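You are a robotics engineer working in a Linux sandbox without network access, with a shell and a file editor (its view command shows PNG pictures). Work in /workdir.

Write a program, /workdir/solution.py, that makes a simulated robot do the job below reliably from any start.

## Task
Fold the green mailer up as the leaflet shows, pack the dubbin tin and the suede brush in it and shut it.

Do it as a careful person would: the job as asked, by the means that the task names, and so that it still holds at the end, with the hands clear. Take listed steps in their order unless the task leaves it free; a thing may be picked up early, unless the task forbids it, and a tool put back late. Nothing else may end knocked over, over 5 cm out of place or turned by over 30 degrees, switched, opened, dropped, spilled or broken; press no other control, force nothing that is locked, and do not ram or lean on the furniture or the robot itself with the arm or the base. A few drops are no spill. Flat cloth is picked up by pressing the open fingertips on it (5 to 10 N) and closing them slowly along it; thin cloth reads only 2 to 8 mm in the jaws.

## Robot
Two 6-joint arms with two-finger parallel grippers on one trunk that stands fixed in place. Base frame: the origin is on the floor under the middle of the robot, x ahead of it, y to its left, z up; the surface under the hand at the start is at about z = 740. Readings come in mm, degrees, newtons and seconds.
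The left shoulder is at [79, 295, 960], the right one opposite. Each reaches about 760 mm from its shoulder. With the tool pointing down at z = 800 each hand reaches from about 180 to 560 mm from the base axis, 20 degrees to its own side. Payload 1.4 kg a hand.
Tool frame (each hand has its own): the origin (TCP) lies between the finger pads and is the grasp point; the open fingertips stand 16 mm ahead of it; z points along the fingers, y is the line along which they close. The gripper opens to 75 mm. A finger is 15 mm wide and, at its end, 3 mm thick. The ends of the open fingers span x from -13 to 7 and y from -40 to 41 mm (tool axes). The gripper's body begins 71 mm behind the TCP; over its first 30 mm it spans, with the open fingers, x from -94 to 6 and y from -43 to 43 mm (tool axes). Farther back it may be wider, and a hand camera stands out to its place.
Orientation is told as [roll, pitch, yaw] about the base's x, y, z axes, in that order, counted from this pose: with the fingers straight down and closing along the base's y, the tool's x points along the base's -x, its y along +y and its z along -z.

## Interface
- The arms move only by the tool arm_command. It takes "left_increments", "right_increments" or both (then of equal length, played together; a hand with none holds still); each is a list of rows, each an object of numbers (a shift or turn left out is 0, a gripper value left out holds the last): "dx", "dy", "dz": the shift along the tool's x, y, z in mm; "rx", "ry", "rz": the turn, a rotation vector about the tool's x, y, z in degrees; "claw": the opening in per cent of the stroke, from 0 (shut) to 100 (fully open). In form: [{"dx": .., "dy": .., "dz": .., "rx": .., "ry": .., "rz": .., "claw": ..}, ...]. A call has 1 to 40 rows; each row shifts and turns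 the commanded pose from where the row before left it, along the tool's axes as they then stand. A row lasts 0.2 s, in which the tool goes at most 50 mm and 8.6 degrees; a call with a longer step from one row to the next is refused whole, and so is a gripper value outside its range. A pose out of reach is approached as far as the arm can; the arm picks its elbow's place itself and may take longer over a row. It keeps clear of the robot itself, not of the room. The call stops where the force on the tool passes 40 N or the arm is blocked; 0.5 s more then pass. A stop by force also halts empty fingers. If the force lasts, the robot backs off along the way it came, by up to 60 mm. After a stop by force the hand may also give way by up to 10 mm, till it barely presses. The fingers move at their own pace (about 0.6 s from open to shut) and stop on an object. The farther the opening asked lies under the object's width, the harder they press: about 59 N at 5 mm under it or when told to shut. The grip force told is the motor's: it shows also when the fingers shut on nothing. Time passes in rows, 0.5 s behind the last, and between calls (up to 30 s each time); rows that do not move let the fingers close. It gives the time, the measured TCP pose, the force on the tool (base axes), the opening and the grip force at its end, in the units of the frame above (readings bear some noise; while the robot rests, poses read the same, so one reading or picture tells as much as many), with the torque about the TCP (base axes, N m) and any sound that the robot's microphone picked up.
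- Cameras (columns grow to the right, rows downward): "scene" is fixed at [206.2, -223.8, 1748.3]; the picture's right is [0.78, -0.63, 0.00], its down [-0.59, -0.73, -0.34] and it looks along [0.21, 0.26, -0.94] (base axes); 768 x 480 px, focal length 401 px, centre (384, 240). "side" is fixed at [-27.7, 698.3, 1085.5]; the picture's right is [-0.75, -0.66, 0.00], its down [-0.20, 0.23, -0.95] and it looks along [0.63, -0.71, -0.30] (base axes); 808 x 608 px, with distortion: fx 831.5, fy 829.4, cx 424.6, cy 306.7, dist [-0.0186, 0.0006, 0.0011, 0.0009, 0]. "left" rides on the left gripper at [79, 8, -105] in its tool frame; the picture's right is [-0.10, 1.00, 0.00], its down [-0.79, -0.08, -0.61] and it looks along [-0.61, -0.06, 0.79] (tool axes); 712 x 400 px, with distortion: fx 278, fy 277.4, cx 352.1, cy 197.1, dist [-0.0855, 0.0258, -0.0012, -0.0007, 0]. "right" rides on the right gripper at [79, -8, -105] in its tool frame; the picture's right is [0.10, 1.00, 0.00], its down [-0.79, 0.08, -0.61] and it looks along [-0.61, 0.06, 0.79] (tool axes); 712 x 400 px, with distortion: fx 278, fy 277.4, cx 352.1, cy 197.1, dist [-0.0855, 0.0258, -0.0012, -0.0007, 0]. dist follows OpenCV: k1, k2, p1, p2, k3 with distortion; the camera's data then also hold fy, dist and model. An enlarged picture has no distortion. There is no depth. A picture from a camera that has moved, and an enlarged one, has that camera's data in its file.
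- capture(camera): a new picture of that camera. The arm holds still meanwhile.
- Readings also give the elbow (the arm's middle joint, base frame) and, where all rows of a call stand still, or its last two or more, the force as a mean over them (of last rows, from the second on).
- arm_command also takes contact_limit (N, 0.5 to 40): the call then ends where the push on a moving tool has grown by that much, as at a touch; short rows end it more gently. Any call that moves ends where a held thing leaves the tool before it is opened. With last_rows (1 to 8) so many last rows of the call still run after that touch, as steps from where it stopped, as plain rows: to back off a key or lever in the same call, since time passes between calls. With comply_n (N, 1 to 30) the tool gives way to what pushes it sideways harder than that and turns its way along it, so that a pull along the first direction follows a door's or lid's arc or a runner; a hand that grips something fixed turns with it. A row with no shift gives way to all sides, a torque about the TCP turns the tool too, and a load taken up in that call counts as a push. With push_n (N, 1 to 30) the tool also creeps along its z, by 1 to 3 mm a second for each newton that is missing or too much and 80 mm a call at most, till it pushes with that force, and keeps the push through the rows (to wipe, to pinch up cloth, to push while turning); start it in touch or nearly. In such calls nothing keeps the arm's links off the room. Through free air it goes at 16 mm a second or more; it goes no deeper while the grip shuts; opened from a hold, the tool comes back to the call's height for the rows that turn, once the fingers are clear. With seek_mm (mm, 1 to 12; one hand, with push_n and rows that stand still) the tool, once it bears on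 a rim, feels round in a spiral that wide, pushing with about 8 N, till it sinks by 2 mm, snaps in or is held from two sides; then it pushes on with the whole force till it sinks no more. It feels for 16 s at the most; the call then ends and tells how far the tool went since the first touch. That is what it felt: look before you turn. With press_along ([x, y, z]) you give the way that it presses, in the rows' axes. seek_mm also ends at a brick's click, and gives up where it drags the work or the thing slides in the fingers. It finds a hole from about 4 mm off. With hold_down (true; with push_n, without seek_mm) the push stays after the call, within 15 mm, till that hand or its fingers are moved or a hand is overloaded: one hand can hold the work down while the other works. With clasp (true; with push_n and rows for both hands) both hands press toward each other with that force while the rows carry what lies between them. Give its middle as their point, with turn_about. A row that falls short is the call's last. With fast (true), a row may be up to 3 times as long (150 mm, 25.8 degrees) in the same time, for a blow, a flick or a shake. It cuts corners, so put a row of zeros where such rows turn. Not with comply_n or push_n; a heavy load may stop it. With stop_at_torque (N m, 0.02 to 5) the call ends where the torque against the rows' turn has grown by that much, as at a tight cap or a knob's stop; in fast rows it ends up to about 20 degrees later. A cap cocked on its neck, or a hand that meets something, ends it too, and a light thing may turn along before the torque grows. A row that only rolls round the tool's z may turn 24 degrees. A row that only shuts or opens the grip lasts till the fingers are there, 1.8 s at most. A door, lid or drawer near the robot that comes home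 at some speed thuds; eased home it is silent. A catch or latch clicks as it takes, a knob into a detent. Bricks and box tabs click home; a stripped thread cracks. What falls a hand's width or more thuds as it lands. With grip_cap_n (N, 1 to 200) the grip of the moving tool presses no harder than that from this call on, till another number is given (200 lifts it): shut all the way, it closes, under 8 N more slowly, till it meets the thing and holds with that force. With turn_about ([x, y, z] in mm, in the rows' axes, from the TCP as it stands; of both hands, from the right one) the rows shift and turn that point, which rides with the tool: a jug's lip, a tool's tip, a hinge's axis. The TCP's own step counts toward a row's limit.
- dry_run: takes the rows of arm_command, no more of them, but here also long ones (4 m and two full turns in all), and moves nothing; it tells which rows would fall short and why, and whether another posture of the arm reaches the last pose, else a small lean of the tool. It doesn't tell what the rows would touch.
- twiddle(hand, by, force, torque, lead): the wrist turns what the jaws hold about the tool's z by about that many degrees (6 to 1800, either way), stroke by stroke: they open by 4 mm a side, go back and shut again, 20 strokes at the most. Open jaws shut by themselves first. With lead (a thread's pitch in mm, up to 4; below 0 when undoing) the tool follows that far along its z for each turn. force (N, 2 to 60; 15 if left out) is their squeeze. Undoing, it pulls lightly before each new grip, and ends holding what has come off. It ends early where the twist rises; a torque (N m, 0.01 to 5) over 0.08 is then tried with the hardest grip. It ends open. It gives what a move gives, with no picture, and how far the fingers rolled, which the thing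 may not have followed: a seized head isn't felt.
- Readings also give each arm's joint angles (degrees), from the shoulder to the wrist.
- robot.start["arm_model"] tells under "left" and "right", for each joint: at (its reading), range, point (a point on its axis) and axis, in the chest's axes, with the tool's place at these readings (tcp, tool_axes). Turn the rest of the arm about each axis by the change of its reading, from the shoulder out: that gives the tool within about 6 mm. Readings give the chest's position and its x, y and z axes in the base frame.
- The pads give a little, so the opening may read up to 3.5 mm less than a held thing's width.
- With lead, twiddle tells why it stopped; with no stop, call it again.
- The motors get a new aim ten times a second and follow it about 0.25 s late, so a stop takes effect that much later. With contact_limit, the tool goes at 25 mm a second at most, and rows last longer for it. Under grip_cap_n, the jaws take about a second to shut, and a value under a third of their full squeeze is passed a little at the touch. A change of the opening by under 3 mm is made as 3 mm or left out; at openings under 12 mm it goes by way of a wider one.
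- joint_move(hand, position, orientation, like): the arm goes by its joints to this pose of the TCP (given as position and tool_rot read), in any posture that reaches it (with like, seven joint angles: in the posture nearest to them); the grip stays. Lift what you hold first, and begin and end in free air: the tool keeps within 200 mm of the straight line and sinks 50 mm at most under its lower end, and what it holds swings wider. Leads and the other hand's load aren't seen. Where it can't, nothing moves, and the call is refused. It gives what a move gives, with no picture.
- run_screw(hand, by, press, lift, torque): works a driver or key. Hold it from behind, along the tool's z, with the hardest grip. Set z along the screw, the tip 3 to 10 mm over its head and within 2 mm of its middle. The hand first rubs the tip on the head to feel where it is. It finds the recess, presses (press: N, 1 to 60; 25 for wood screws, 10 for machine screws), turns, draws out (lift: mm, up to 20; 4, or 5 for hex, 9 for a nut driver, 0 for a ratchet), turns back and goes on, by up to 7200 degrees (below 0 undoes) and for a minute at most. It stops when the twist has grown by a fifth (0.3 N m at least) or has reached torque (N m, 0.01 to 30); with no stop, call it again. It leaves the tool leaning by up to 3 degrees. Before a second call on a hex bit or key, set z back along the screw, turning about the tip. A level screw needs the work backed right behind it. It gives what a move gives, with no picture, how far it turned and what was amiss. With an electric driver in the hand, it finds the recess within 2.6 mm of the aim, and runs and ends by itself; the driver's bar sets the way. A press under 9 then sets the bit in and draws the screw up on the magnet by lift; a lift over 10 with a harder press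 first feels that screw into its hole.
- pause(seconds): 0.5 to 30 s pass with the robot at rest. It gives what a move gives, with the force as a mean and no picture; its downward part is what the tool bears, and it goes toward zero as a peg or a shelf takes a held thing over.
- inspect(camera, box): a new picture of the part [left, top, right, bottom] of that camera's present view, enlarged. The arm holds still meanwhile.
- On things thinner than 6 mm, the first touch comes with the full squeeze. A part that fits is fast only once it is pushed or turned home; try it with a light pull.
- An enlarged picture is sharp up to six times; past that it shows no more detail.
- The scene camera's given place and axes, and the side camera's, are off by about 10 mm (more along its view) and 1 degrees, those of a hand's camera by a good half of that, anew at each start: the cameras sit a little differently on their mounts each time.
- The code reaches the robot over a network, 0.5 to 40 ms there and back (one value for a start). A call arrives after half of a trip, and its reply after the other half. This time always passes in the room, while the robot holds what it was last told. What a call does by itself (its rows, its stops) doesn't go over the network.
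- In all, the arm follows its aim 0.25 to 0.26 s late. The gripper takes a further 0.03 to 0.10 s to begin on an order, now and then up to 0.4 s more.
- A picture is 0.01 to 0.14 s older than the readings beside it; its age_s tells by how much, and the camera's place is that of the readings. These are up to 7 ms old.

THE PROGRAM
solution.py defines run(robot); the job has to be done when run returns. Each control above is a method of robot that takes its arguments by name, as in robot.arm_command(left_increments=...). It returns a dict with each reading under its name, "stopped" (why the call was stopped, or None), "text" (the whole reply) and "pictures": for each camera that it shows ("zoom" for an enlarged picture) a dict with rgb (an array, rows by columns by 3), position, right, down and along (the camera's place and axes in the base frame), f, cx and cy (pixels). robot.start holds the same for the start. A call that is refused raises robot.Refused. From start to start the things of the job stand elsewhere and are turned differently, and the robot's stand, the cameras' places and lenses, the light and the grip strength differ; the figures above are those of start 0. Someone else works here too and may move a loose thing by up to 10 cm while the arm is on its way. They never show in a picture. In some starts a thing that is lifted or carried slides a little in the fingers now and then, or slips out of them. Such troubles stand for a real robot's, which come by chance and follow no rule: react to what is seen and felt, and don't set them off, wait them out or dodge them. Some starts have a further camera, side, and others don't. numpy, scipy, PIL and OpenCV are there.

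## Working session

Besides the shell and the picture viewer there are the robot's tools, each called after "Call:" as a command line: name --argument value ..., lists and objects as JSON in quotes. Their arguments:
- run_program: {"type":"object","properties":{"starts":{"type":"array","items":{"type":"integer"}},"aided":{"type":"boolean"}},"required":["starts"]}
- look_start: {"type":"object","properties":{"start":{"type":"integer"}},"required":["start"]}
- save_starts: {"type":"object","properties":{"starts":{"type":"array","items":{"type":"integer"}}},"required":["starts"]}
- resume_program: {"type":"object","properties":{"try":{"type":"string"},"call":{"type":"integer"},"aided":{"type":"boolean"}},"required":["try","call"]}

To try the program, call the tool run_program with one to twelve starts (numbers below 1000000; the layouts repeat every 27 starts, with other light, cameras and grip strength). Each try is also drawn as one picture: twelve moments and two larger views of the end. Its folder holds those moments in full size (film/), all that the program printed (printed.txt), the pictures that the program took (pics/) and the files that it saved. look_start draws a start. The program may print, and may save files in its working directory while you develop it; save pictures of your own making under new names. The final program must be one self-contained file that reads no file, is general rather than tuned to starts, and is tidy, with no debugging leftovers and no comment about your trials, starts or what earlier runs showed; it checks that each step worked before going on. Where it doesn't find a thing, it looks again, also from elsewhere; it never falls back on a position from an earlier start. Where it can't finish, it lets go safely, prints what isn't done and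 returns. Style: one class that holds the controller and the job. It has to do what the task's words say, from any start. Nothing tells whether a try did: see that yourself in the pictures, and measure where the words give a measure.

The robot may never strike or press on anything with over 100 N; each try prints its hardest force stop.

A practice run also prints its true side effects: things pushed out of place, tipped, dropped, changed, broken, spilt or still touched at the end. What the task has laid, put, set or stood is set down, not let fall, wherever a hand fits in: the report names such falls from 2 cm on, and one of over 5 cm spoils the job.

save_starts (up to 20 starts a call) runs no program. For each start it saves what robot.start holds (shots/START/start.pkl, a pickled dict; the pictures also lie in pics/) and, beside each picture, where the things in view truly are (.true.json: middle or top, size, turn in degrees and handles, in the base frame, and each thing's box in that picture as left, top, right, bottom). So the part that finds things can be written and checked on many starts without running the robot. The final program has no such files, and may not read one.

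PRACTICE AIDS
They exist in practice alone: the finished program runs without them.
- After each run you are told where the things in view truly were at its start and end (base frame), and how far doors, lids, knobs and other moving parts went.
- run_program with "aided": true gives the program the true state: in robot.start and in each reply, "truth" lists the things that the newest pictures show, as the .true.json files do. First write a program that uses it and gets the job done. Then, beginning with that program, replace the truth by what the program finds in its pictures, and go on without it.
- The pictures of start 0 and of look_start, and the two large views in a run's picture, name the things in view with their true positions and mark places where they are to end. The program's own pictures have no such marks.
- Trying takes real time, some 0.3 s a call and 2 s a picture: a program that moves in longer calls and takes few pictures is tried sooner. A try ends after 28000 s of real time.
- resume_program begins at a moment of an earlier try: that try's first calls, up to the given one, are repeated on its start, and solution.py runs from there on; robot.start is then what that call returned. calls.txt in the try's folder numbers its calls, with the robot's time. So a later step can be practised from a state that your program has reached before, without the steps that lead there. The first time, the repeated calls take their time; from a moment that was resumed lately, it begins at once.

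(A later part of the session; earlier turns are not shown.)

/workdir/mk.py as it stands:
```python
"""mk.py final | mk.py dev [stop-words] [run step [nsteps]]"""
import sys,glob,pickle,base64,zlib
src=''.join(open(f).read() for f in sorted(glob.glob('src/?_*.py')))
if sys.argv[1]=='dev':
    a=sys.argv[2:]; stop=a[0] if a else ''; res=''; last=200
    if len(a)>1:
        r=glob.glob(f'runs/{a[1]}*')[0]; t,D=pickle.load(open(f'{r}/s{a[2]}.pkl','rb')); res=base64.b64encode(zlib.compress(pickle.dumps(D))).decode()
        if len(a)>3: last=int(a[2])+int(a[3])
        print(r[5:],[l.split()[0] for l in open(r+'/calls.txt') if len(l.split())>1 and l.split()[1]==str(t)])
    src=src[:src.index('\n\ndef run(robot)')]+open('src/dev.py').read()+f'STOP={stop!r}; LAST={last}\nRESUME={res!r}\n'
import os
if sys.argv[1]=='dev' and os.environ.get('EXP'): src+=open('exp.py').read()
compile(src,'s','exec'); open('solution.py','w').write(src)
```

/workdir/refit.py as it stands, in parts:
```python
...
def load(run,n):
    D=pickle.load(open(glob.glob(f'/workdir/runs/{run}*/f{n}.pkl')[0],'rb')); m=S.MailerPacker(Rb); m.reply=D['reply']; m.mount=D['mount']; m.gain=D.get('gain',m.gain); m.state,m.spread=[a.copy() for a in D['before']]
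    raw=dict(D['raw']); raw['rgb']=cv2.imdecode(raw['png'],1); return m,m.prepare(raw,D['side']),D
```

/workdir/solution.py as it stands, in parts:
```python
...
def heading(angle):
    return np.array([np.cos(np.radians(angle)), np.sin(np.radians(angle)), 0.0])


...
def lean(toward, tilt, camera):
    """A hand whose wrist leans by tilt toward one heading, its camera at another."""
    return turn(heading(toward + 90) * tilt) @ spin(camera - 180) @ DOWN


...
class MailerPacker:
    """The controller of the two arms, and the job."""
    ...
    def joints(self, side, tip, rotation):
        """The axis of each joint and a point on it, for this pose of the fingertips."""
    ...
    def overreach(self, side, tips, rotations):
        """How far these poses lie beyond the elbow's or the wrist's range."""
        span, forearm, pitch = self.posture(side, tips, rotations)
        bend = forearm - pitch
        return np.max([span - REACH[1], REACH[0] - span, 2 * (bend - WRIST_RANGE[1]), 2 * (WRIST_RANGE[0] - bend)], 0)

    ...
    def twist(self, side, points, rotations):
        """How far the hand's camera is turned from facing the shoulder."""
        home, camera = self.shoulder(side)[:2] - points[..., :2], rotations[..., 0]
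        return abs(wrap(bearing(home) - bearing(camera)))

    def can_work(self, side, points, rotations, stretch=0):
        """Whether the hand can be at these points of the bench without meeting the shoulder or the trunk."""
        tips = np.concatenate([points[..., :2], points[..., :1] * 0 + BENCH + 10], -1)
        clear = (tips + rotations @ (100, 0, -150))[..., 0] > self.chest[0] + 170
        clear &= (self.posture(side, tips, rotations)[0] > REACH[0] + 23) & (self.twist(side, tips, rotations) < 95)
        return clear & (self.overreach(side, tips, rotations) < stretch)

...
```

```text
truly, at the end (base frame, mm): green mailer middle [440.0, 22.0, 741.0], turned 6.0 degrees; dubbin tin middle [410.0, 35.0, 753.0], turned -2.0 degrees; green mailer inside top [439.0, 26.0, 743.0], turned 6.0 degrees; suede brush middle [466.0, 27.0, 755.0], turned 91.0 degrees; scrap tray middle [460.0, -515.0, 752.0], turned -90.0 degrees; boot stud middle [508.0, -650.0, 870.0], turned -90.0 degrees; worn stud middle [552.0, -650.0, 866.0], turned -90.0 degrees; green mailer back wall middle [434.0, 74.0, 766.0], turned to 91.1 degrees (shut 90.0, open 0.0); green mailer left back ear middle [352.0, 43.0, 764.0], turned to 89.5 degrees (shut 90.0, open 0.0); green mailer left wall top middle [355.0, 13.0, 791.0], turned to 80.2 degrees (shut 90.0, open 0.0); green mailer left front ear middle [358.0, -17.0, 765.0], turned to 89.5 degrees (shut 90.0, open 0.0); green mailer front wall middle [445.0, -32.0, 766.0], turned to 89.4 degrees (shut 90.0, open 0.0); green mailer tuck flap middle [445.0, -29.0, 765.0], turned to 87.9 degrees (shut 90.0, open 0.0); green mailer left lid wing middle [367.0, 14.0, 771.0], turned to 102.1 degrees (shut 90.0, open 0.0); green mailer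 left inner wall middle [359.0, 13.0, 768.0], turned to 98.9 degrees (shut 90.0, open 0.0); green mailer lid middle [440.0, 22.0, 788.0], turned to 91.5 degrees (shut 90.0, open 0.0)
truly, parts that move: green mailer right lid wing turns from 90 (shut) to 0 (open) degrees: 0 at the start, 0 to 172 on the way, 91.3 at the end; green mailer tuck flap turns from 90 (shut) to 0 (open) degrees: -0 at the start, -15.9 to 113 on the way, 87.9 at the end; green mailer lid turns from 90 (shut) to 0 (open) degrees: -0 at the start, -24.7 to 91.5 on the way, 91.5 at the end; green mailer right back ear turns from 90 (shut) to 0 (open) degrees: 0 at the start, -21.8 to 138 on the way, 89.5 at the end; green mailer right inner wall turns from 90 (shut) to 0 (open) degrees: 0 at the start, 0 to 110.2 on the way, 98.3 at the end; green mailer right wall top turns from 90 (shut) to 0 (open) degrees: 0 at the start, 0 to 92.1 on the way, 80.7 at the end; green mailer right outer wall turns from 90 (shut) to 0 (open) degrees: -0 at the start, -0 to 91.2 on the way, 89.5 at the end; green mailer back wall turns from 90 (shut) to 0 (open) degrees: -0 at the start, -0.5 to 143.9 on the way, 91.1 at the end
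set the tin aside: the tin is not where it was
pack the brush: the right hand was stopped
The mailer is folded, packed and shut.

start 117: the program ran to its end; ended at 1526 s after 877 calls; force stops 1, the hardest at 40 N; side effects: none; picture: runs/099_start117/film.png
truly, at the start (base frame, mm): green mailer middle [351.0, 6.0, 741.0], turned -82.0 degrees; dubbin tin middle [469.0, 288.0, 750.0], turned 106.0 degrees; green mailer inside top [355.0, 6.0, 743.0], turned -82.0 degrees; suede brush middle [564.0, -205.0, 752.0], turned 164.0 degrees; boot stud middle [458.0, -600.0, 870.0], turned -90.0 degrees; scrap tray middle [410.0, -465.0, 752.0], turned -90.0 degrees; green mailer left inner wall middle [327.0, 172.0, 741.0], turned to 0.0 degrees (shut 90.0, open 0.0); green mailer right inner wall middle [375.0, -161.0, 741.0], turned to 0.0 degrees (shut 90.0, open 0.0); green mailer left wall top middle [331.0, 145.0, 741.0], turned to 0.0 degrees (shut 90.0, open 0.0); green mailer right wall top middle [371.0, -134.0, 741.0], turned to 0.0 degrees (shut 90.0, open 0.0); green mailer right front ear middle [290.0, -112.0, 741.0], turned to -0.0 degrees (shut 90.0, open 0.0); green mailer right outer wall middle [367.0, -106.0, 741.0], turned to -0.0 degrees (shut 90.0, open 0.0); green mailer left outer wall middle [335.0, 118.0, 741.0], turned to -0.0 degrees (shut 90.0, open 0.0)
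truly, at the end (base frame, mm): green mailer middle [431.0, 4.0, 741.0], turned 2.0 degrees; dubbin tin middle [397.0, 1.0, 753.0], turned -165.0 degrees; green mailer inside top [430.0, 8.0, 743.0], turned 2.0 degrees; suede brush middle [463.0, 8.0, 755.0], turned -88.0 degrees; scrap tray middle [410.0, -465.0, 752.0], turned -90.0 degrees; boot stud middle [458.0, -600.0, 870.0], turned -90.0 degrees; worn stud middle [502.0, -600.0, 866.0], turned -90.0 degrees; green mailer back wall middle [429.0, 57.0, 766.0], turned to 91.1 degrees (shut 90.0, open 0.0); green mailer front wall middle [432.0, -50.0, 766.0], turned to 89.4 degrees (shut 90.0, open 0.0); green mailer left front ear middle [346.0, -29.0, 765.0], turned to 89.5 degrees (shut 90.0, open 0.0); green mailer tuck flap middle [432.0, -47.0, 765.0], turned to 87.9 degrees (shut 90.0, open 0.0); green mailer left back ear middle [345.0, 31.0, 764.0], turned to 89.5 degrees (shut 90.0, open 0.0); green mailer left wall top middle [345.0, 1.0, 791.0], turned to 80.4 degrees (shut 90.0, open 0.0)
truly, parts that move: green mailer left inner wall turns from 90 (shut) to 0 (open) degrees: 0 at the start, 0 to 110.7 on the way, 98.6 at the end; green mailer right inner wall turns from 90 (shut) to 0 (open) degrees: 0 at the start, 0 to 110.7 on the way, 99.7 at the end; green mailer left wall top turns from 90 (shut) to 0 (open) degrees: 0 at the start, 0 to 99.3 on the way, 80.4 at the end; green mailer right wall top turns from 90 (shut) to 0 (open) degrees: 0 at the start, 0 to 93.5 on the way, 79.3 at the end; green mailer right front ear turns from 90 (shut) to 0 (open) degrees: -0 at the start, -27.9 to 160.5 on the way, 89.5 at the end; green mailer right outer wall turns from 90 (shut) to 0 (open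) degrees: -0 at the start, -0 to 90.7 on the way, 89.5 at the end; green mailer left outer wall turns from 90 (shut) to 0 (open) degrees: -0 at the start, -0 to 90.5 on the way, 89.5 at the end; green mailer right back ear turns from 90 (shut) to 0 (open) degrees: 0 at the start, -37.5 to 140.3 on the way, 89.5 at the end
The mailer is folded, packed and shut.

start 118: the program ran to its end; ended at 1363 s after 789 calls; force stops 1, the hardest at 40 N; side effects: none; picture: runs/099_start118/film.png
truly, at the start (base frame, mm): green mailer middle [419.0, 41.0, 741.0], turned -50.0 degrees; dubbin tin middle [478.0, 305.0, 750.0], turned -70.0 degrees; green mailer inside top [422.0, 44.0, 743.0], turned -50.0 degrees; suede brush middle [341.0, -263.0, 752.0], turned -125.0 degrees; green mailer right front ear middle [431.0, -91.0, 741.0], turned to -0.0 degrees (shut 90.0, open 0.0); green mailer front wall middle [360.0, -9.0, 741.0], turned to 0.0 degrees (shut 90.0, open 0.0); green mailer right outer wall middle [492.0, -45.0, 741.0], turned to -0.0 degrees (shut 90.0, open 0.0); green mailer left front ear middle [291.0, 74.0, 741.0], turned to -0.0 degrees (shut 90.0, open 0.0); green mailer right wall top middle [510.0, -66.0, 741.0], turned to 0.0 degrees (shut 90.0, open 0.0); green mailer right inner wall middle [528.0, -87.0, 741.0], turned to 0.0 degrees (shut 90.0, open 0.0); green mailer left outer wall middle [346.0, 127.0, 741.0], turned to -0.0 degrees (shut 90.0, open 0.0); green mailer right back ear middle [547.0, 8.0, 741.0], turned to 0.0 degrees (shut 90.0, open 0.0); green mailer back wall middle [479.0, 92.0, 741.0], turned to -0.0 degrees (shut 90.0, open 0.0); green mailer left wall top middle [328.0, 149.0,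 741.0], turned to 0.0 degrees (shut 90.0, open 0.0); green mailer left inner wall middle [310.0, 169.0, 741.0], turned to 0.0 degrees (shut 90.0, open 0.0); green mailer left back ear middle [408.0, 173.0, 741.0], turned to 0.0 degrees (shut 90.0, open 0.0)
truly, at the end (base frame, mm): green mailer middle [434.0, -3.0, 741.0], turned 0.0 degrees; green mailer inside top [434.0, 1.0, 743.0], turned 0.0 degrees; suede brush middle [467.0, 1.0, 755.0], turned -90.0 degrees; scrap tray middle [410.0, -465.0, 752.0], turned -90.0 degrees; boot stud middle [458.0, -600.0, 870.0], turned -90.0 degrees; worn stud middle [502.0, -600.0, 866.0], turned -90.0 degrees; green mailer front wall middle [434.0, -56.0, 766.0], turned to 89.4 degrees (shut 90.0, open 0.0); green mailer tuck flap middle [435.0, -53.0, 765.0], turned to 87.9 degrees (shut 90.0, open 0.0); green mailer left front ear middle [349.0, -34.0, 765.0], turned to 89.5 degrees (shut 90.0, open 0.0); green mailer back wall middle [434.0, 50.0, 766.0], turned to 91.1 degrees (shut 90.0, open 0.0); green mailer left back ear middle [349.0, 27.0, 764.0], turned to 89.5 degrees (shut 90.0, open 0.0); green mailer left wall top middle [349.0, -3.0, 791.0], turned to 80.6 degrees (shut 90.0, open 0.0); green mailer left lid wing middle [361.0, -3.0, 771.0], turned to 102.1 degrees (shut 90.0, open 0.0); green mailer left inner wall middle [353.0, -3.0, 768.0], turned to 98.5 degrees (shut 90.0, open 0.0); green mailer left outer wall middle [346.0, -3.0, 766.0], turned to 89.5 degrees (shut 90.0, open 0.0)
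truly, parts that move: green mailer right front ear turns from 90 (shut) to 0 (open) degrees: -0 at the start, -26.1 to 158 on the way, 89.5 at the end; green mailer front wall turns from 90 (shut) to 0 (open) degrees: 0 at the start, 0 to 145.4 on the way, 89.4 at the end; green mailer right outer wall turns from 90 (shut) to 0 (open) degrees: -0 at the start, -0 to 90.6 on the way, 89.5 at the end; green mailer left front ear turns from 90 (shut) to 0 (open) degrees: -0 at the start, -26.1 to 157.9 on the way, 89.5 at the end; green mailer right wall top turns from 90 (shut) to 0 (open) degrees: 0 at the start, 0 to 92.8 on the way, 79.9 at the end; green mailer right inner wall turns from 90 (shut) to 0 (open) degrees: 0 at the start, 0 to 110.7 on the way, 99.1 at the end; green mailer left outer wall turns from 90 (shut) to 0 (open) degrees: -0 at the start, -0 to 90.6 on the way, 89.5 at the end; green mailer right back ear turns from 90 (shut) to 0 (open) degrees: 0 at the start, -27.9 to 141.4 on the way, 89.5 at the end
pack the brush: the brush is not where it was
The mailer is folded, packed and shut.

start 119: the program ran to its end; ended at 1513 s after 888 calls; force stops 0; side effects: none; picture: runs/099_start119/film.png
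truly, at the start (base frame, mm): green mailer middle [534.0, 54.0, 741.0], turned 115.0 degrees; dubbin tin middle [502.0, 359.0, 750.0], turned 91.0 degrees; green mailer inside top [530.0, 52.0, 743.0], turned 115.0 degrees; suede brush middle [398.0, -181.0, 752.0], turned -105.0 degrees; green mailer tuck flap middle [328.0, -42.0, 741.0], turned to -0.0 degrees (shut 90.0, open 0.0); green mailer left lid wing middle [432.0, -98.0, 741.0], turned to 0.0 degrees (shut 90.0, open 0.0); green mailer lid middle [394.0, -11.0, 741.0], turned to -0.0 degrees (shut 90.0, open 0.0); green mailer right lid wing middle [353.0, 74.0, 741.0], turned to 0.0 degrees (shut 90.0, open 0.0); green mailer back wall middle [463.0, 21.0, 741.0], turned to -0.0 degrees (shut 90.0, open 0.0); green mailer left back ear middle [510.0, -77.0, 741.0], turned to 0.0 degrees (shut 90.0, open 0.0); green mailer right back ear middle [419.0, 119.0, 741.0], turned to 0.0 degrees (shut 90.0, open 0.0); green mailer left outer wall middle [581.0, -49.0, 741.0], turned to -0.0 degrees (shut 90.0, open 0.0); green mailer left wall top middle [593.0, -74.0, 741.0], turned to 0.0 degrees (shut 90.0, open 0.0); green mailer left inner wall middle [605.0, -99.0, 741.0], turned to 0.0 degrees (shut 90.0, open 0.0); green mailer right outer wall middle [487.0, 156.0, 741.0], turned to -0.0 degrees (shut 90.0, open 0.0); green mailer right wall top middle [475.0, 181.0, 741.0], turned to 0.0 degrees (shut 90.0, open 0.0)
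truly, at the end (base frame, mm): green mailer middle [438.0, -13.0, 741.0], turned -3.0 degrees; dubbin tin middle [403.0, -5.0, 753.0], turned 157.0 degrees; green mailer inside top [439.0, -9.0, 743.0], turned -3.0 degrees; suede brush middle [471.0, -10.0, 755.0], turned -93.0 degrees; boot stud middle [508.0, -550.0, 870.0], turned -90.0 degrees; scrap tray middle [460.0, -415.0, 752.0], turned -90.0 degrees; worn stud middle [552.0, -550.0, 866.0], turned -90.0 degrees; green mailer front wall middle [436.0, -66.0, 766.0], turned to 89.4 degrees (shut 90.0, open 0.0); green mailer tuck flap middle [436.0, -63.0, 765.0], turned to 87.9 degrees (shut 90.0, open 0.0); green mailer left front ear middle [352.0, -39.0, 765.0], turned to 89.5 degrees (shut 90.0, open 0.0); green mailer left back ear middle [355.0, 21.0, 764.0], turned to 89.5 degrees (shut 90.0, open 0.0); green mailer back wall middle [441.0, 40.0, 766.0], turned to 91.1 degrees (shut 90.0, open 0.0); green mailer left wall top middle [353.0, -9.0, 791.0], turned to 79.7 degrees (shut 90.0, open 0.0); green mailer left lid wing middle [365.0, -9.0, 771.0], turned to 102.1 degrees (shut 90.0, open 0.0); green mailer left inner wall middle [357.0, -9.0, 768.0], turned to 99.3 degrees (shut 90.0, open 0.0); green mailer left outer wall middle [350.0, -9.0, 766.0], turned to 89.5 degrees (shut 90.0, open 0.0)
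truly, parts that move: green mailer tuck flap turns from 90 (shut) to 0 (open) degrees: -0 at the start, -15.7 to 114.7 on the way, 87.9 at the end; green mailer left lid wing turns from 90 (shut) to 0 (open) degrees: 0 at the start, -0.5 to 172 on the way, 102.1 at the end; green mailer lid turns from 90 (shut) to 0 (open) degrees: -0 at the start, -31 to 91.5 on the way, 91.5 at the end; green mailer right lid wing turns from 90 (shut) to 0 (open) degrees: 0 at the start, 0 to 172 on the way, 88.7 at the end; green mailer back wall turns from 90 (shut) to 0 (open) degrees: -0 at the start, -1.6 to 146.7 on the way, 91.1 at the end; green mailer left back ear turns from 90 (shut) to 0 (open) degrees: 0 at the start, -28 to 146.3 on the way, 89.5 at the end; green mailer right back ear turns from 90 (shut) to 0 (open) degrees: 0 at the start, -28 to 140.3 on the way, 89.5 at the end; green mailer left outer wall turns from 90 (shut) to 0 (open) degrees: -0 at the start, -0 to 90.6 on the way, 89.5 at the end
The mailer is folded, packed and shut.
```

```bash
cd /workdir && cp -r src src_099 && cp solution.py final_099.py && ls runs/099_start113 && head -c 1500 runs/099_start113/calls.txt && grep -n -i "reach\|short" runs/099_start113/calls.txt | head -20
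```

```text
calls.txt
film
film.png
pics
printed.txt
solution.py
1 1.1 s arm_command
2 2.0 s joint_move
3 2.8 s arm_command
4 4.1 s joint_move
5 4.1 s capture
6 4.7 s inspect
7 7.7 s arm_command
8 8.7 s pause
9 8.7 s capture
10 10.3 s arm_command
11 12.6 s arm_command
12 13.4 s joint_move
13 14.4 s pause
14 14.4 s capture
15 17.6 s arm_command
16 18.7 s pause
17 18.7 s capture
18 20.2 s arm_command
19 23.0 s arm_command
20 23.7 s joint_move
21 24.8 s pause
22 24.8 s capture
23 24.9 s inspect
24 25.1 s capture
25 25.3 s capture
26 30.0 s arm_command
27 31.0 s pause
28 31.1 s capture
29 31.9 s arm_command
30 33.1 s arm_command
31 35.3 s arm_command
32 36.0 s joint_move
33 36.0 s inspect
34 36.3 s inspect
35 40.2 s arm_command
36 41.2 s pause
37 41.2 s capture
38 42.0 s arm_command
39 43.2 s arm_command
40 45.3 s arm_command
41 46.1 s joint_move
42 46.1 s inspect
43 46.4 s inspect
44 50.2 s arm_command
45 51.2 s pause
46 51.2 s capture
47 52.0 s arm_command
48 53.2 s arm_command
49 55.3 s arm_command
50 56.1 s joint_move
51 56.1 s inspect
52 56.4 s inspect
53 61.3 s arm_command
54 62.7 s arm_command
55 64.0 s arm_command
56 65.0 s pause
57 65.1 s capture
58 66.6 s arm_command
59 70.3 s arm_command
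60 71.7 s arm_command
61 72.7 s pause
62 72.7 s capture
63 74.1 s arm_command
64 76.4 s arm_command
65 77.2 s joint_move
66 77.2 s inspect
67 77.5 s inspect
68 82.3 s arm_command
69 83.3 s pause
70 83.3 s capture
71 85.1 s arm_command
72 88.8 s arm_command
73 90.2 s arm_command
74 91.2 s pause
75 91.3 s capture
76 93.0 s arm_command
77 97.0 s arm_co
```

```bash
cd /workdir && cat src/dev.py; grep -n -B12 -A3 "fell short" runs/098_start33/log.txt | cut -c1-260 | head -60
```

```text
import pickle, time, traceback, base64, zlib, sys
np.set_printoptions(precision=1, suppress=True, linewidth=200)
TN={'front':'front wall','back':'back wall','lid':'lid','tuck':'tuck flap'}
for w in ('left','right'): TN.update({f'{w} front ear':f'{w} front ear',f'{w} back ear':f'{w} back ear',f'{w} outer':f'{w} outer wall',f'{w} top':f'{w} wall top',f'{w} inner':f'{w} inner wall',f'{w} wing':f'{w} lid wing'})
SH={n:{'front':'F','back':'B','lid':'lid','tuck':'tk'}.get(n) or ''.join(w[0] for w in n.split()) for n in CREASES}
class Spy:
    def __init__(s,r): s.r=r; s.start=r.start; s.Refused=r.Refused; s.n=0; s.d=None
    def __getattr__(s,k):
        def f(**kw):
            o=getattr(s.r,k)(**kw); s.n+=1; s.d.note(o); return o
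        return f
class Dev(MailerPacker):
    def __init__(s,robot):
        s.f=open('log.txt','w',buffering=1); s.T={}; s.shown={}; s.t=0; s.k=0; s.nv=0; s.goal=''
        spy=Spy(robot); spy.d=s; super().__init__(spy); s.note(robot.start)
    def log(s,*a): print(*a,file=s.f)
    def note(s,r):
        s.t=r.get('t',s.t); s.T.update({t['name']:t for t in r.get('truth',[])})
    def true(s):
        o={SH[k]:round(s.T['green mailer '+n]['now']) for k,n in TN.items() if 'green mailer '+n in s.T}; m=s.T.get('green mailer')
        if m: o['M']='%d,%d,%d'%(*m['centre'][:2],m['yaw'])+(',t%d'%m['tilt'] if m['tilt'] else '')
        return o
    def delta(s):
        now=s.true(); now['in']=s.inside() or 0; o=' '.join(f'{k}={v}' for k,v in now.items() if v!=s.shown.get(k,0)); s.shown=now; return o
    def line(s,side,tag):
        fr=sys._getframe(2); names=[]
        while fr and fr.f_code.co_name not in('attempt','run'): names.append(fr.f_code.co_name); fr=fr.f_back
        names=[n for n in names[::-1][1:] if n not in('move','shift')]
        f=lambda v:' '.join('%.0f'%(x+0) for x in np.round(v)+0.); a=s.tip(side)
        F=s.basis.T@np.array(s.reply[HANDS[side]+'_contact_force']); r=s.reply
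        s.log(f"  [{s.t:.0f}] {HANDS[side][0]} {'.'.join(names)[:14]}{tag} ({f(a)}) e({f(s.aim(side)-a)}) F({f(F)}) o{s.opening(side):.0f}{' H%.0f'%np.linalg.norm(r[HANDS[-side]+'_contact_force']) if -side in s.busy else ''} |",s.delta(),(r.get('stopped') or '')[:40],r.get('heard') or '',*['SHORT '+str(r[k])[:90] for k in r if 'out of reach' in k])
    def send(s,side,rows,**o):
        try: return super().send(side,rows,**o)
        finally: s.line(side,'')
    def wait(s,t):
        super().wait(t)
        if t>.5: s.log(f'  wait {t} |',s.delta())
    def overlay(s,v,tag):
        im=v['colour'].clip(0,255).astype(np.uint8).copy(); i,px,w=s.green_edges(v,s.state); ok=s.edge_profiles(v,px,w,np.arange(-1.5,1.6)).max(1,initial=0)>.35
        for q,k in zip(px,ok): cv2.circle(im,tuple(map(int,q*8)),10,(255,255,0) if k else (255,0,0),-1,cv2.LINE_AA,3)
        cv2.putText(im,f'{s.nv} {tag}',(5,20),0,.6,(255,255,255),2); cv2.imwrite(f'o{s.nv}.jpg',im[...,::-1])
    def prepare(s,p,side=0):
        v=super().prepare(p,side); v['raw']=p; return v
    def fit_mailer(s,v,unsure=(),search=None,thorough=False,enough=GOOD_FIT):
        s.nv+=1; before=(s.state.copy(),s.spread.copy()); t=time.process_time(); side=v['side']
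        tip0=side and s.tip(side); q=super().fit_mailer(v,unsure,search,thorough,enough)
        raw={k:a for k,a in v['raw'].items() if k!='rgb'}; raw['png']=cv2.imencode('.png',np.ascontiguousarray(v['raw']['rgb']))[1]
        pickle.dump(dict(raw=raw,side=side,reply={k:a for k,a in s.reply.items() if k not in('pictures','truth')},mount=s.mount,gain=s.gain,before=before,unsure=set(unsure),search=search,T=s.T,after=s.state),open(f'f{s.nv}.pkl','wb'))
        s.overlay(v,f"{HANDS.get(side,'scene')} {q or 0:.2f} {s.goal}"); T=s.true(); m=s.T.get('green mailer'); e=''
        if m: e='dM(%.0f %.0f %.1f)'%(*(s.state[:2]-m['centre'][:2]),wrap(s.state[2]-m['yaw']))
        bad=' '.join(f'{SH[n]}:{s.state[k]:.0f}/{T[SH[n]]}' for n,k in CREASES.items() if SH[n] in T and n[-3:] not in('top','ner') and abs(s.state[k]-T[SH[n]])>(3 if n in LONG_ARMED else 7))
        for w in('left','right'):
            a=s.state[CREASES[w+' top']]+s.state[CREASES[w+' inner']]; b=T.get(w[0]+'t',0)+T.get(w[0]+'i',0)
            if abs(a-b)>12: bad+=f' {w[0]}sum:{a:.0f}/{b}'
        s.log(f"{'  ' if side else ' '}fit{s.nv} {HANDS.get(side,'scene')} q{q or 0:.2f}/{s.agreement(v,s.state)[1]} {e}",s.state[JOINTS[side]] if side else '',bad and 'OFF '+bad,('THOROUGH '+','.join(SH[n] for n in unsure)) if thorough and unsure else '','%.1fs'%(time.process_time()-t))
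        return q
    def find_thing(s,v,name,c,reach,floor=0):
        o=super().find_thing(v,name,c,reach,floor); t=s.T.get({'tin':'dubbin tin','brush':'suede brush'}[name])
        s.log(f"  find {name} {HANDS.get(v['side'],'scene')} c{o[0]:.2f} {o[1]}",*(['true',t['centre'],t['yaw'],t['tilt']] if t else [])); return o
    def inside(s):
        m=s.T.get('green mailer'); o=''
        for n in ('dubbin tin','suede brush'):
            if m and n in s.T:
                p=spin(-m['yaw'])@(np.array(s.T[n]['centre'])-[*m['centre'][:2],740])
                if abs(p[0])<100 and abs(p[1])<70: o+=' %s(%.0f %.0f %.0f %s)'%(n.split()[1],*p,'%.0f'%wrap(s.T[n]['yaw']-m['yaw']-90,180) if 'brush' in n else '')
        return o
    KEEP=('gain','command','locked','missed','bent','last_bent','gap','brush_seated','mount','busy','holding','clicks','state','spread','unsure','wood','things','contents','tries','edge','end','room','hub','desk','lead','berth','point','goal','k','nv')
    def get_bearings(s):
        if RESUME:
            D=pickle.loads(zlib.decompress(base64.b64decode(RESUME))); p=D.pop('scene'); p['rgb']=np.zeros(p.pop('shape'),np.uint8); s.__dict__.update(D); s.arms=D['arms']; s.room=s.room.astype(np.float32); s.scene=s.prepare(p); s.reply=s.robot.start; [s.lock({'front ear':90,'back ear':90,'outer':90,'top':80,'inner':99},k) or (crease('outer',-k) in s.locked and s.lock({'front':89.5,'back':90.3})) for k in HANDS if 'locked' not in D and s.angle('outer',k)>80]; return
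        super().get_bearings(); cv2.imwrite('room.png',np.dstack([np.minimum(s.room*3,255),s.bare*90,s.bare*90])[::-1,::-1].astype(np.uint8))
        s.log('BEARINGS edge',s.edge,'end',s.end,'hub',s.hub,'desk',s.desk,'berth',s.berth,'mount',*s.mount.values(),'err',s.state[19:31])
    def next_step(s):
        D={k:getattr(s,k) for k in s.KEEP if hasattr(s,k)}; D['arms']=s.arms; D['room']=np.minimum(s.room,255).astype(np.uint8); p=s.scene['raw']; D['scene']={**{k:a for k,a in p.items() if k!='rgb'},'shape':p['rgb'].shape}
        pickle.dump((s.t,D),open(f's{s.k}.pkl','wb'))
        st=super().next_step(); s.log(f"#{s.k} t{s.t:.1f} [{' '.join(f'{k}={v}' for k,v in s.true().items() if v not in (0,1,-1))}]{s.inside()} ->",st and st[0]); s.k+=1
        if st and STOP and any(w in st[0] for w in STOP.split('|')) or s.k>LAST: raise SystemExit
        return st
def run(robot):
    if RESUME: robot.start.setdefault('arm_model',None); robot.start.setdefault('chest position',[0,0,960])
    d=Dev(robot); t=time.time(); import builtins
    globals()['print']=lambda *a,file=None:builtins.print(*([] if file else ['!!']),*a,file=d.f)
    try: d.run()
    except SystemExit: pass
    except Exception: d.log('!! EXC',traceback.format_exc()[-900:])
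    d.log('END t%.0f calls %d wall %.0f'%(d.t,d.robot.n,time.time()-t))
32-  [50] l take (-1 -1 39) e(0 -2 4) F(0 1 -2) o52 |   
33-  [51] l  (-1 5 45) e(1 -1 -2) F(0 -4 0) o52 |   
34-  [52] l  (-1 1 24) e(1 3 0) F(0 -1 0) o52 |   
35-  [54] l set_down (-1 4 11) e(0 0 0) F(0 0 0) o52 |  stopped in row 7 (left hand): the force  
36-  [55] l jaws (-1 3 10) e(0 1 1) F(1 -1 1) o74 |   
37-  [56] l  (-1 6 79) e(0 -2 2) F(0 -1 -1) o74 |   
38-  [58] l clear_hands.re (583 190 142) e(-2 1 1) F(1 0 -2) o74 |   
39-  [60] l clear_hands.re (313 401 219) e(-3 -1 -4) F(1 0 -1) o74 |   
40- fit6 scene q0.98/309 dM(-1 0 -0.2)    0.2s
41-  find tin scene c1.67 [608. 183.   0.] true [609.0, 184.0, 750.0] 138.0 0
42-#1 t60.9 [M=378,-49,-82] -> set the brush aside
43-  [66] r take.fly (-1 -34 169) e(0 0 0) F(0 1 0) o75 |    SHORT row 14 (row 14: joint 6 at its end (1 is at the shoulder); short by 5.0 mm and 2.0 degrees
44:!! set the brush aside: the right hand fell short
45-  [69] r clear_hands.re (309 -404 219) e(1 4 -4) F(-2 1 -1) o75 |   
46- fit7 scene q0.98/309 dM(-1 0 -0.2)    0.2s
47-  find brush scene c1.73 [ 306. -271.   99.] true [308.0, -274.0, 752.0] 98.0 0
48-#2 t69.6 [M=378,-49,-82] -> set the brush aside
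49-  [74] r take.fly (-1 -34 168) e(0 0 0) F(2 0 -1) o75 |    SHORT row 13 (row 13: joint 6 at its end (1 is at the shoulder); short by 3.0 mm and 1.0 degrees
50:!! set the brush aside: the right hand fell short
51-  [78] r clear_hands.re (307 -403 220) e(3 3 -5) F(-1 0 -1) o75 |   
52- fit8 scene q0.98/309 dM(-1 -0 -0.2)    0.2s
53-  find brush scene c1.73 [ 306. -272.   99.] true [308.0, -274.0, 752.0] 98.0 0
```

```bash
cd /workdir && python3 - <<'E'
import pickle,glob,numpy as np
np.set_printoptions(precision=1,suppress=True,linewidth=200)
f=sorted(glob.glob('shots/*/start.pkl'))[0]
s=pickle.load(open(f,'rb'))
for h in ('left','right'):
    m=s['arm_model'][h]
    for k,v in m.items(): print(h,k,np.array(v).tolist())
E
cat runs/09[2-9]*/log.txt | grep -o "[lr] [a-z_.]* (.*SHORT.*" | sed -E 's/^([lr] [a-z_.]*) .*SHORT row [0-9]+ \(row [0-9]+: /\1 /; s/\(1 is.*//' | sort | uniq -c | sort -rn | head -30
```

```text
left at [15.23, 12.32, 0.0, 97.32, 70.07, 90.26, 14.8]
left range [[-148.0, 173.0], [-88.0, 118.0], [0.0, 0.0], [2.0, 175.0], [-88.0, 88.0], [2.0, 178.0], [-118.0, 118.0]]
left point [[60.0, 300.0, -40.9], [79.3, 294.7, 0.0], [79.3, 294.7, 0.0], [133.6, 279.9, 257.9], [375.7, 214.0, 232.1], [414.2, 203.6, 158.3], [376.3, 214.1, 122.8]]
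left axis [[0.0, 0.0, -1.0], [0.2627, 0.9649, 0.0], [0.0, 0.0, 0.0], [0.2627, 0.9649, 0.0], [0.2627, 0.9649, 0.0], [0.9649, -0.2627, 0.0053], [-0.0063, -0.003, 1.0]]
left slides [False, False, False, False, False, False, False]
left tcp [333.2, 214.8, -8.4]
left tool_axes [[-1.0, 0.0076, -0.0063], [0.0075, 1.0, 0.0031], [0.0063, 0.003, -1.0]]
right at [-21.62, 6.71, 0.0, 104.23, 69.56, 90.55, -21.11]
right range [[-148.0, 173.0], [-88.0, 118.0], [0.0, 0.0], [2.0, 175.0], [-88.0, 88.0], [2.0, 178.0], [-118.0, 118.0]]
right point [[60.0, -300.0, -40.9], [78.6, -307.3, 0.0], [78.6, -307.3, 0.0], [107.3, -318.7, 262.2], [339.9, -410.9, 230.7], [376.0, -425.3, 156.4], [338.9, -410.9, 121.4]]
right axis [[0.0, 0.0, 1.0], [0.3685, 0.9296, 0.0], [0.0, 0.0, 0.0], [0.3685, 0.9296, 0.0], [0.3685, 0.9296, 0.0], [-0.9296, 0.3685, 0.0085], [-0.0115, -0.0058, -0.9999]]
right slides [False, False, False, False, False, False, False]
right tcp [293.4, -411.3, -9.1]
right tool_axes [[-0.9999, 0.009, 0.0114], [0.0089, 0.9999, -0.0059], [-0.0115, -0.0058, -0.9999]]
      6 r pin.hold_down. the arm would meet the robot's body; short by 4.0 mm and 1.0 degrees)
      3 r take.fly joint 6 at its end 
      3 r pin.hold_down. the arm would meet the robot's body; short by 1.0 mm and 0.0 degrees)
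      2 r pin.touch the arm would meet the robot's body; short by 3.0 mm and 0.0 degrees)
      1 r take.fly the arm would meet the robot's body; short by 5.0 mm and 0.0 degrees)
      1 r slide the arm would meet the robot's body; short by 6.0 mm and 0.0 degrees)
      1 r park the arm would meet the robot's body; short by 1.0 mm and 5.0 degrees)
      1 r lift the arm would meet the other arm; short by 12.0 mm and 2.0 degrees)
      1 r clear_hands.re the arm would meet the robot's body; short by 28.0 mm and 0.0 degrees)
      1 r clear_hands.re the arm would meet the robot's body; short by 15.0 mm and 0.0 degrees)
      1 r  the arm would meet the robot's body; short by 8.0 mm and 0.0 degrees)
      1 r  the arm would meet the robot's body; short by 2.0 mm and 7.0 degrees)
      1 r  the arm would meet the robot's body; short by 2.0 mm and 6.0 degrees)
      1 r  the arm would meet the robot's body; short by 16.0 mm and 0.0 degrees)
      1 r  the arm would meet the robot's body; short by 1.0 mm and 7.0 degrees)
      1 l slide the arm would meet the robot's body; short by 5.0 mm and 0.0 degrees)
      1 l fly joint 4 at its end 
      1 l clear_hands.re the arm would meet the robot's body; short by 28.0 mm and 0.0 degrees)
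      1 l  the arm would meet the robot's body; short by 0.0 mm and 0.0 degrees)
      1 l  joint 6 at its end 
```

```bash
cd /workdir && cat > roll.py <<'E'
import pickle,glob,numpy as np
from solution import *
np.set_printoptions(precision=1,suppress=True,linewidth=200)
class R: start=pickle.load(open(sorted(glob.glob('shots/*/start.pkl'))[0],'rb'))
m=MailerPacker(R)
def roll(side,tip,rot):
    a,_=m.joints(side,tip,rot); return np.degrees(np.arccos(-a[4]@rot[:,0])), np.degrees(np.arccos(a[3]@rot[:,2]))
for side,p,ways in ((1,(306,-271),(99,279)),(-1,(326,242),range(0,360,15))):
    for way in ways:
        rot=lean(way,41,way)
        row=[]
        for back,z in ((0,10),(35,75),(35,170)):
            tip=np.r_[p,740+z]+back*heading(way)
            row.append((np.round(roll(side,tip,rot)),np.round(m.overreach(side,tip,rot))))
        print(side,way,np.round(m.twist(side,np.array(p,float),rot)),m.can_work(side,np.array(p,float),rot),row)
E
python3 roll.py
```

```text
1 99 88.0 True [(array([112., 129.]), np.float64(-98.0)), (array([120., 127.]), np.float64(-54.0)), (array([120., 127.]), np.float64(-10.0))]
1 279 92.0 True [(array([117.,  52.]), np.float64(-90.0)), (array([125.,  54.]), np.float64(-48.0)), (array([125.,  54.]), np.float64(-5.0))]
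-1 0 168.0 False [(array([173.,  96.]), np.float64(-15.0)), (array([174.,  96.]), np.float64(18.0)), (array([174.,  96.]), np.float64(53.0))]
-1 15 153.0 False [(array([164., 104.]), np.float64(-20.0)), (array([165., 102.]), np.float64(12.0)), (array([165., 102.]), np.float64(48.0))]
-1 30 138.0 False [(array([154., 111.]), np.float64(-30.0)), (array([157., 109.]), np.float64(3.0)), (array([157., 109.]), np.float64(40.0))]
-1 45 123.0 False [(array([143., 117.]), np.float64(-43.0)), (array([147., 115.]), np.float64(-9.0)), (array([147., 115.]), np.float64(28.0))]
-1 60 108.0 False [(array([131., 123.]), np.float64(-62.0)), (array([136., 121.]), np.float64(-26.0)), (array([136., 121.]), np.float64(13.0))]
-1 75 93.0 True [(array([115., 128.]), np.float64(-86.0)), (array([123., 126.]), np.float64(-46.0)), (array([123., 126.]), np.float64(-5.0))]
-1 90 78.0 True [(array([ 98., 131.]), np.float64(-113.0)), (array([107., 130.]), np.float64(-71.0)), (array([107., 130.]), np.float64(-26.0))]
-1 105 63.0 True [(array([ 78., 130.]), np.float64(-75.0)), (array([ 88., 131.]), np.float64(-98.0)), (array([ 88., 131.]), np.float64(-50.0))]
-1 120 48.0 True [(array([ 57., 126.]), np.float64(-38.0)), (array([ 67., 129.]), np.float64(-54.0)), (array([ 67., 129.]), np.float64(-74.0))]
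-1 135 33.0 False [(array([ 38., 118.]), np.float64(-7.0)), (array([ 45., 122.]), np.float64(-14.0)), (array([ 45., 122.]), np.float64(-81.0))]
-1 150 18.0 False [(array([ 20., 106.]), np.float64(14.0)), (array([ 24., 110.]), np.float64(15.0)), (array([ 24., 110.]), np.float64(-59.0))]
-1 165 3.0 False [(array([ 3., 93.]), np.float64(22.0)), (array([ 4., 93.]), np.float64(28.0)), (array([ 4., 93.]), np.float64(-50.0))]
-1 180 12.0 False [(array([14., 78.]), np.float64(18.0)), (array([17., 76.]), np.float64(22.0)), (array([17., 76.]), np.float64(-54.0))]
-1 195 27.0 False [(array([31., 66.]), np.float64(2.0)), (array([38., 62.]), np.float64(-2.0)), (array([38., 62.]), np.float64(-72.0))]
-1 210 42.0 True [(array([50., 56.]), np.float64(-26.0)), (array([59., 53.]), np.float64(-39.0)), (array([59., 53.]), np.float64(-82.0))]
-1 225 57.0 True [(array([70., 51.]), np.float64(-61.0)), (array([81., 49.]), np.float64(-82.0)), (array([81., 49.]), np.float64(-59.0))]
-1 240 72.0 True [(array([91., 49.]), np.float64(-100.0)), (array([101.,  49.]), np.float64(-80.0)), (array([101.,  49.]), np.float64(-34.0))]
-1 255 87.0 True [(array([109.,  51.]), np.float64(-96.0)), (array([118.,  52.]), np.float64(-54.0)), (array([118.,  52.]), np.float64(-12.0))]
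-1 270 102.0 False [(array([125.,  55.]), np.float64(-70.0)), (array([132.,  57.]), np.float64(-32.0)), (array([132.,  57.]), np.float64(7.0))]
-1 285 117.0 False [(array([139.,  60.]), np.float64(-49.0)), (array([143.,  63.]), np.float64(-15.0)), (array([143.,  63.]), np.float64(23.0))]
-1 300 132.0 False [(array([150.,  67.]), np.float64(-34.0)), (array([153.,  69.]), np.float64(-1.0)), (array([153.,  69.]), np.float64(36.0))]
-1 315 147.0 False [(array([161.,  74.]), np.float64(-23.0)), (array([162.,  75.]), np.float64(10.0)), (array([162.,  75.]), np.float64(46.0))]
-1 330 162.0 False [(array([170.,  81.]), np.float64(-17.0)), (array([171.,  82.]), np.float64(16.0)), (array([171.,  82.]), np.float64(52.0))]
-1 345 177.0 False [(array([178.,  89.]), np.float64(-14.0)), (array([179.,  89.]), np.float64(19.0)), (array([179.,  89.]), np.float64(54.0))]
```

```bash
cd /workdir && python3 mk.py dev 'pack the'
```

```text
(no output)
```

Call:
run_program --starts '[112,113]' --aided true

```text
start 112: the program ran to its end; ended at 813 s after 447 calls; force stops 0; side effects: none; picture: runs/100_start112/film.png
truly, at the start (base frame, mm): green mailer middle [490.0, 136.0, 741.0], turned 170.0 degrees; dubbin tin middle [405.0, 355.0, 750.0], turned -71.0 degrees; green mailer inside top [489.0, 132.0, 743.0], turned 170.0 degrees; suede brush middle [610.0, -246.0, 752.0], turned 65.0 degrees; boot stud middle [508.0, -500.0, 870.0], turned -90.0 degrees; green mailer right inner wall middle [324.0, 164.0, 741.0], turned to 0.0 degrees (shut 90.0, open 0.0); green mailer right wall top middle [351.0, 160.0, 741.0], turned to 0.0 degrees (shut 90.0, open 0.0); green mailer right outer wall middle [378.0, 155.0, 741.0], turned to -0.0 degrees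 (shut 90.0, open 0.0); green mailer right front ear middle [396.0, 230.0, 741.0], turned to -0.0 degrees (shut 90.0, open 0.0); green mailer right back ear middle [370.0, 79.0, 741.0], turned to 0.0 degrees (shut 90.0, open 0.0); scrap tray middle [460.0, -365.0, 752.0], turned -90.0 degrees; worn stud middle [552.0, -500.0, 866.0], turned -90.0 degrees; green mailer right lid wing middle [370.0, -2.0, 741.0], turned to 0.0 degrees (shut 90.0, open 0.0); green mailer front wall middle [503.0, 213.0, 741.0], turned to 0.0 degrees (shut 90.0, open 0.0); green mailer back wall middle [477.0, 59.0, 741.0], turned to -0.0 degrees (shut 90.0, open 0.0); green mailer lid middle [464.0, -16.0, 741.0], turned to -0.0 degrees (shut 90.0, open 0.0)
truly, at the end (base frame, mm): green mailer middle [437.0, 57.0, 741.0], turned -93.0 degrees; dubbin tin middle [406.0, 333.0, 750.0], turned -72.0 degrees; green mailer inside top [441.0, 57.0, 743.0], turned -93.0 degrees; suede brush middle [610.0, -246.0, 752.0], turned 65.0 degrees; boot stud middle [508.0, -500.0, 870.0], turned -90.0 degrees; scrap tray middle [460.0, -365.0, 752.0], turned -90.0 degrees; worn stud middle [552.0, -500.0, 866.0], turned -90.0 degrees; green mailer left lid wing middle [500.0, 148.0, 844.0], turned to -0.9 degrees (shut 90.0, open 0.0); green mailer left wall top middle [441.0, 142.0, 791.0], turned to 80.3 degrees (shut 90.0, open 0.0); green mailer left front ear middle [410.0, 143.0, 765.0], turned to 89.5 degrees (shut 90.0, open 0.0); green mailer left outer wall middle [441.0, 145.0, 766.0], turned to 89.5 degrees (shut 90.0, open 0.0); green mailer left inner wall middle [440.0, 138.0, 768.0], turned to 98.7 degrees (shut 90.0, open 0.0); green mailer left back ear middle [471.0, 140.0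, 765.0], turned to 89.5 degrees (shut 90.0, open 0.0); green mailer tuck flap middle [500.0, 54.0, 915.0], turned to 0.8 degrees (shut 90.0, open 0.0); green mailer front wall middle [383.0, 59.0, 766.0], turned to 89.3 degrees (shut 90.0, open 0.0); green mailer lid middle [495.0, 54.0, 842.0], turned to -3.8 degrees (shut 90.0, open 0.0)
truly, parts that move: green mailer right inner wall turns from 90 (shut) to 0 (open) degrees: 0 at the start, 0 to 110 on the way, 98.9 at the end; green mailer right wall top turns from 90 (shut) to 0 (open) degrees: 0 at the start, 0 to 97.1 on the way, 80.1 at the end; green mailer right outer wall turns from 90 (shut) to 0 (open) degrees: -0 at the start, -0 to 90.5 on the way, 89.5 at the end; green mailer right front ear turns from 90 (shut) to 0 (open) degrees: -0 at the start, -24.1 to 153.2 on the way, 89.5 at the end; green mailer right back ear turns from 90 (shut) to 0 (open) degrees: 0 at the start, -24.8 to 149.2 on the way, 89.5 at the end; green mailer right lid wing turns from 90 (shut) to 0 (open) degrees: 0 at the start, 0 to 0 on the way, 0 at the end; green mailer front wall turns from 90 (shut) to 0 (open) degrees: 0 at the start, 0 to 144.7 on the way, 89.3 at the end; green mailer back wall turns from 90 (shut) to 0 (open) degrees: -0 at the start, -0.7 to 145 on the way, 89.3 at the end

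start 113: the program ran to its end; ended at 947 s after 533 calls; force stops 1, the hardest at 40 N; side effects: none; picture: runs/100_start113/film.png
truly, at the start (base frame, mm): green mailer middle [386.0, -54.0, 741.0], turned -80.0 degrees; dubbin tin middle [326.0, 242.0, 750.0], turned -58.0 degrees; green mailer inside top [390.0, -54.0, 743.0], turned -80.0 degrees; suede brush middle [597.0, -214.0, 752.0], turned 134.0 degrees; boot stud middle [458.0, -600.0, 870.0], turned -90.0 degrees; worn stud middle [502.0, -600.0, 866.0], turned -90.0 degrees; green mailer left inner wall middle [356.0, 111.0, 741.0], turned to 0.0 degrees (shut 90.0, open 0.0); green mailer left wall top middle [361.0, 84.0, 741.0], turned to 0.0 degrees (shut 90.0, open 0.0); green mailer left outer wall middle [366.0, 57.0, 741.0], turned to -0.0 degrees (shut 90.0, open 0.0); green mailer left front ear middle [291.0, 38.0, 741.0], turned to -0.0 degrees (shut 90.0, open 0.0); scrap tray middle [410.0, -465.0, 752.0], turned -90.0 degrees; green mailer left back ear middle [442.0, 66.0, 741.0], turned to 0.0 degrees (shut 90.0, open 0.0); green mailer front wall middle [310.0, -68.0, 741.0], turned to 0.0 degrees (shut 90.0, open 0.0); green mailer left lid wing middle [522.0, 67.0, 741.0], turned to 0.0 degrees (shut 90.0, open 0.0); green mailer back wall middle [463.0, -40.0, 741.0], turned to -0.0 degrees (shut 90.0, open 0.0); green mailer lid middle [538.0, -26.0, 741.0], turned to -0.0 degrees (shut 90.0, open 0.0)
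truly, at the end (base frame, mm): green mailer middle [440.0, -18.0, 741.0], turned -89.0 degrees; dubbin tin middle [326.0, 242.0, 750.0], turned -58.0 degrees; green mailer inside top [444.0, -18.0, 743.0], turned -89.0 degrees; suede brush middle [647.0, -251.0, 752.0], turned 180.0 degrees; scrap tray middle [410.0, -465.0, 752.0], turned -90.0 degrees; boot stud middle [458.0, -600.0, 870.0], turned -90.0 degrees; worn stud middle [502.0, -600.0, 866.0], turned -90.0 degrees; green mailer right lid wing middle [498.0, -112.0, 844.0], turned to -0.5 degrees (shut 90.0, open 0.0); green mailer right wall top middle [441.0, -103.0, 791.0], turned to 79.1 degrees (shut 90.0, open 0.0); green mailer right front ear middle [410.0, -103.0, 765.0], turned to 89.5 degrees (shut 90.0, open 0.0); green mailer right outer wall middle [441.0, -106.0, 766.0], turned to 89.5 degrees (shut 90.0, open 0.0); green mailer right inner wall middle [441.0, -99.0, 768.0], turned to 99.9 degrees (shut 90.0, open 0.0); green mailer left lid wing middle [495.0, 77.0, 844.0], turned to 0.0 degrees (shut 90.0, open 0.0); green mailer left wall top middle [438.0, 67.0, 791.0], turned to 80.4 degrees (shut 90.0, open 0.0); green mailer right back ear middle [471.0, -103.0, 765.0], turned to 89.5 degrees (shut 90.0, open 0.0); green mailer left front ear middle [408.0, 67.0, 765.0], turned to 89.5 degrees (shut 90.0, open 0.0)
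truly, parts that move: green mailer left inner wall turns from 90 (shut) to 0 (open) degrees: 0 at the start, 0 to 108 on the way, 98.7 at the end; green mailer left wall top turns from 90 (shut) to 0 (open) degrees: 0 at the start, 0 to 99.4 on the way, 80.4 at the end; green mailer left outer wall turns from 90 (shut) to 0 (open) degrees: -0 at the start, -0 to 90.6 on the way, 89.5 at the end; green mailer left front ear turns from 90 (shut) to 0 (open) degrees: -0 at the start, -27.9 to 157.1 on the way, 89.5 at the end; green mailer left back ear turns from 90 (shut) to 0 (open) degrees: 0 at the start, -28.8 to 139.8 on the way, 89.4 at the end; green mailer front wall turns from 90 (shut) to 0 (open) degrees: 0 at the start, 0 to 146.3 on the way, 89.3 at the end; green mailer left lid wing turns from 90 (shut) to 0 (open) degrees: 0 at the start, 0 to 0 on the way, 0 at the end; green mailer back wall turns from 90 (shut) to 0 (open) degrees: -0 at the start, -0.3 to 146.9 on the way, 89.2 at the end
```

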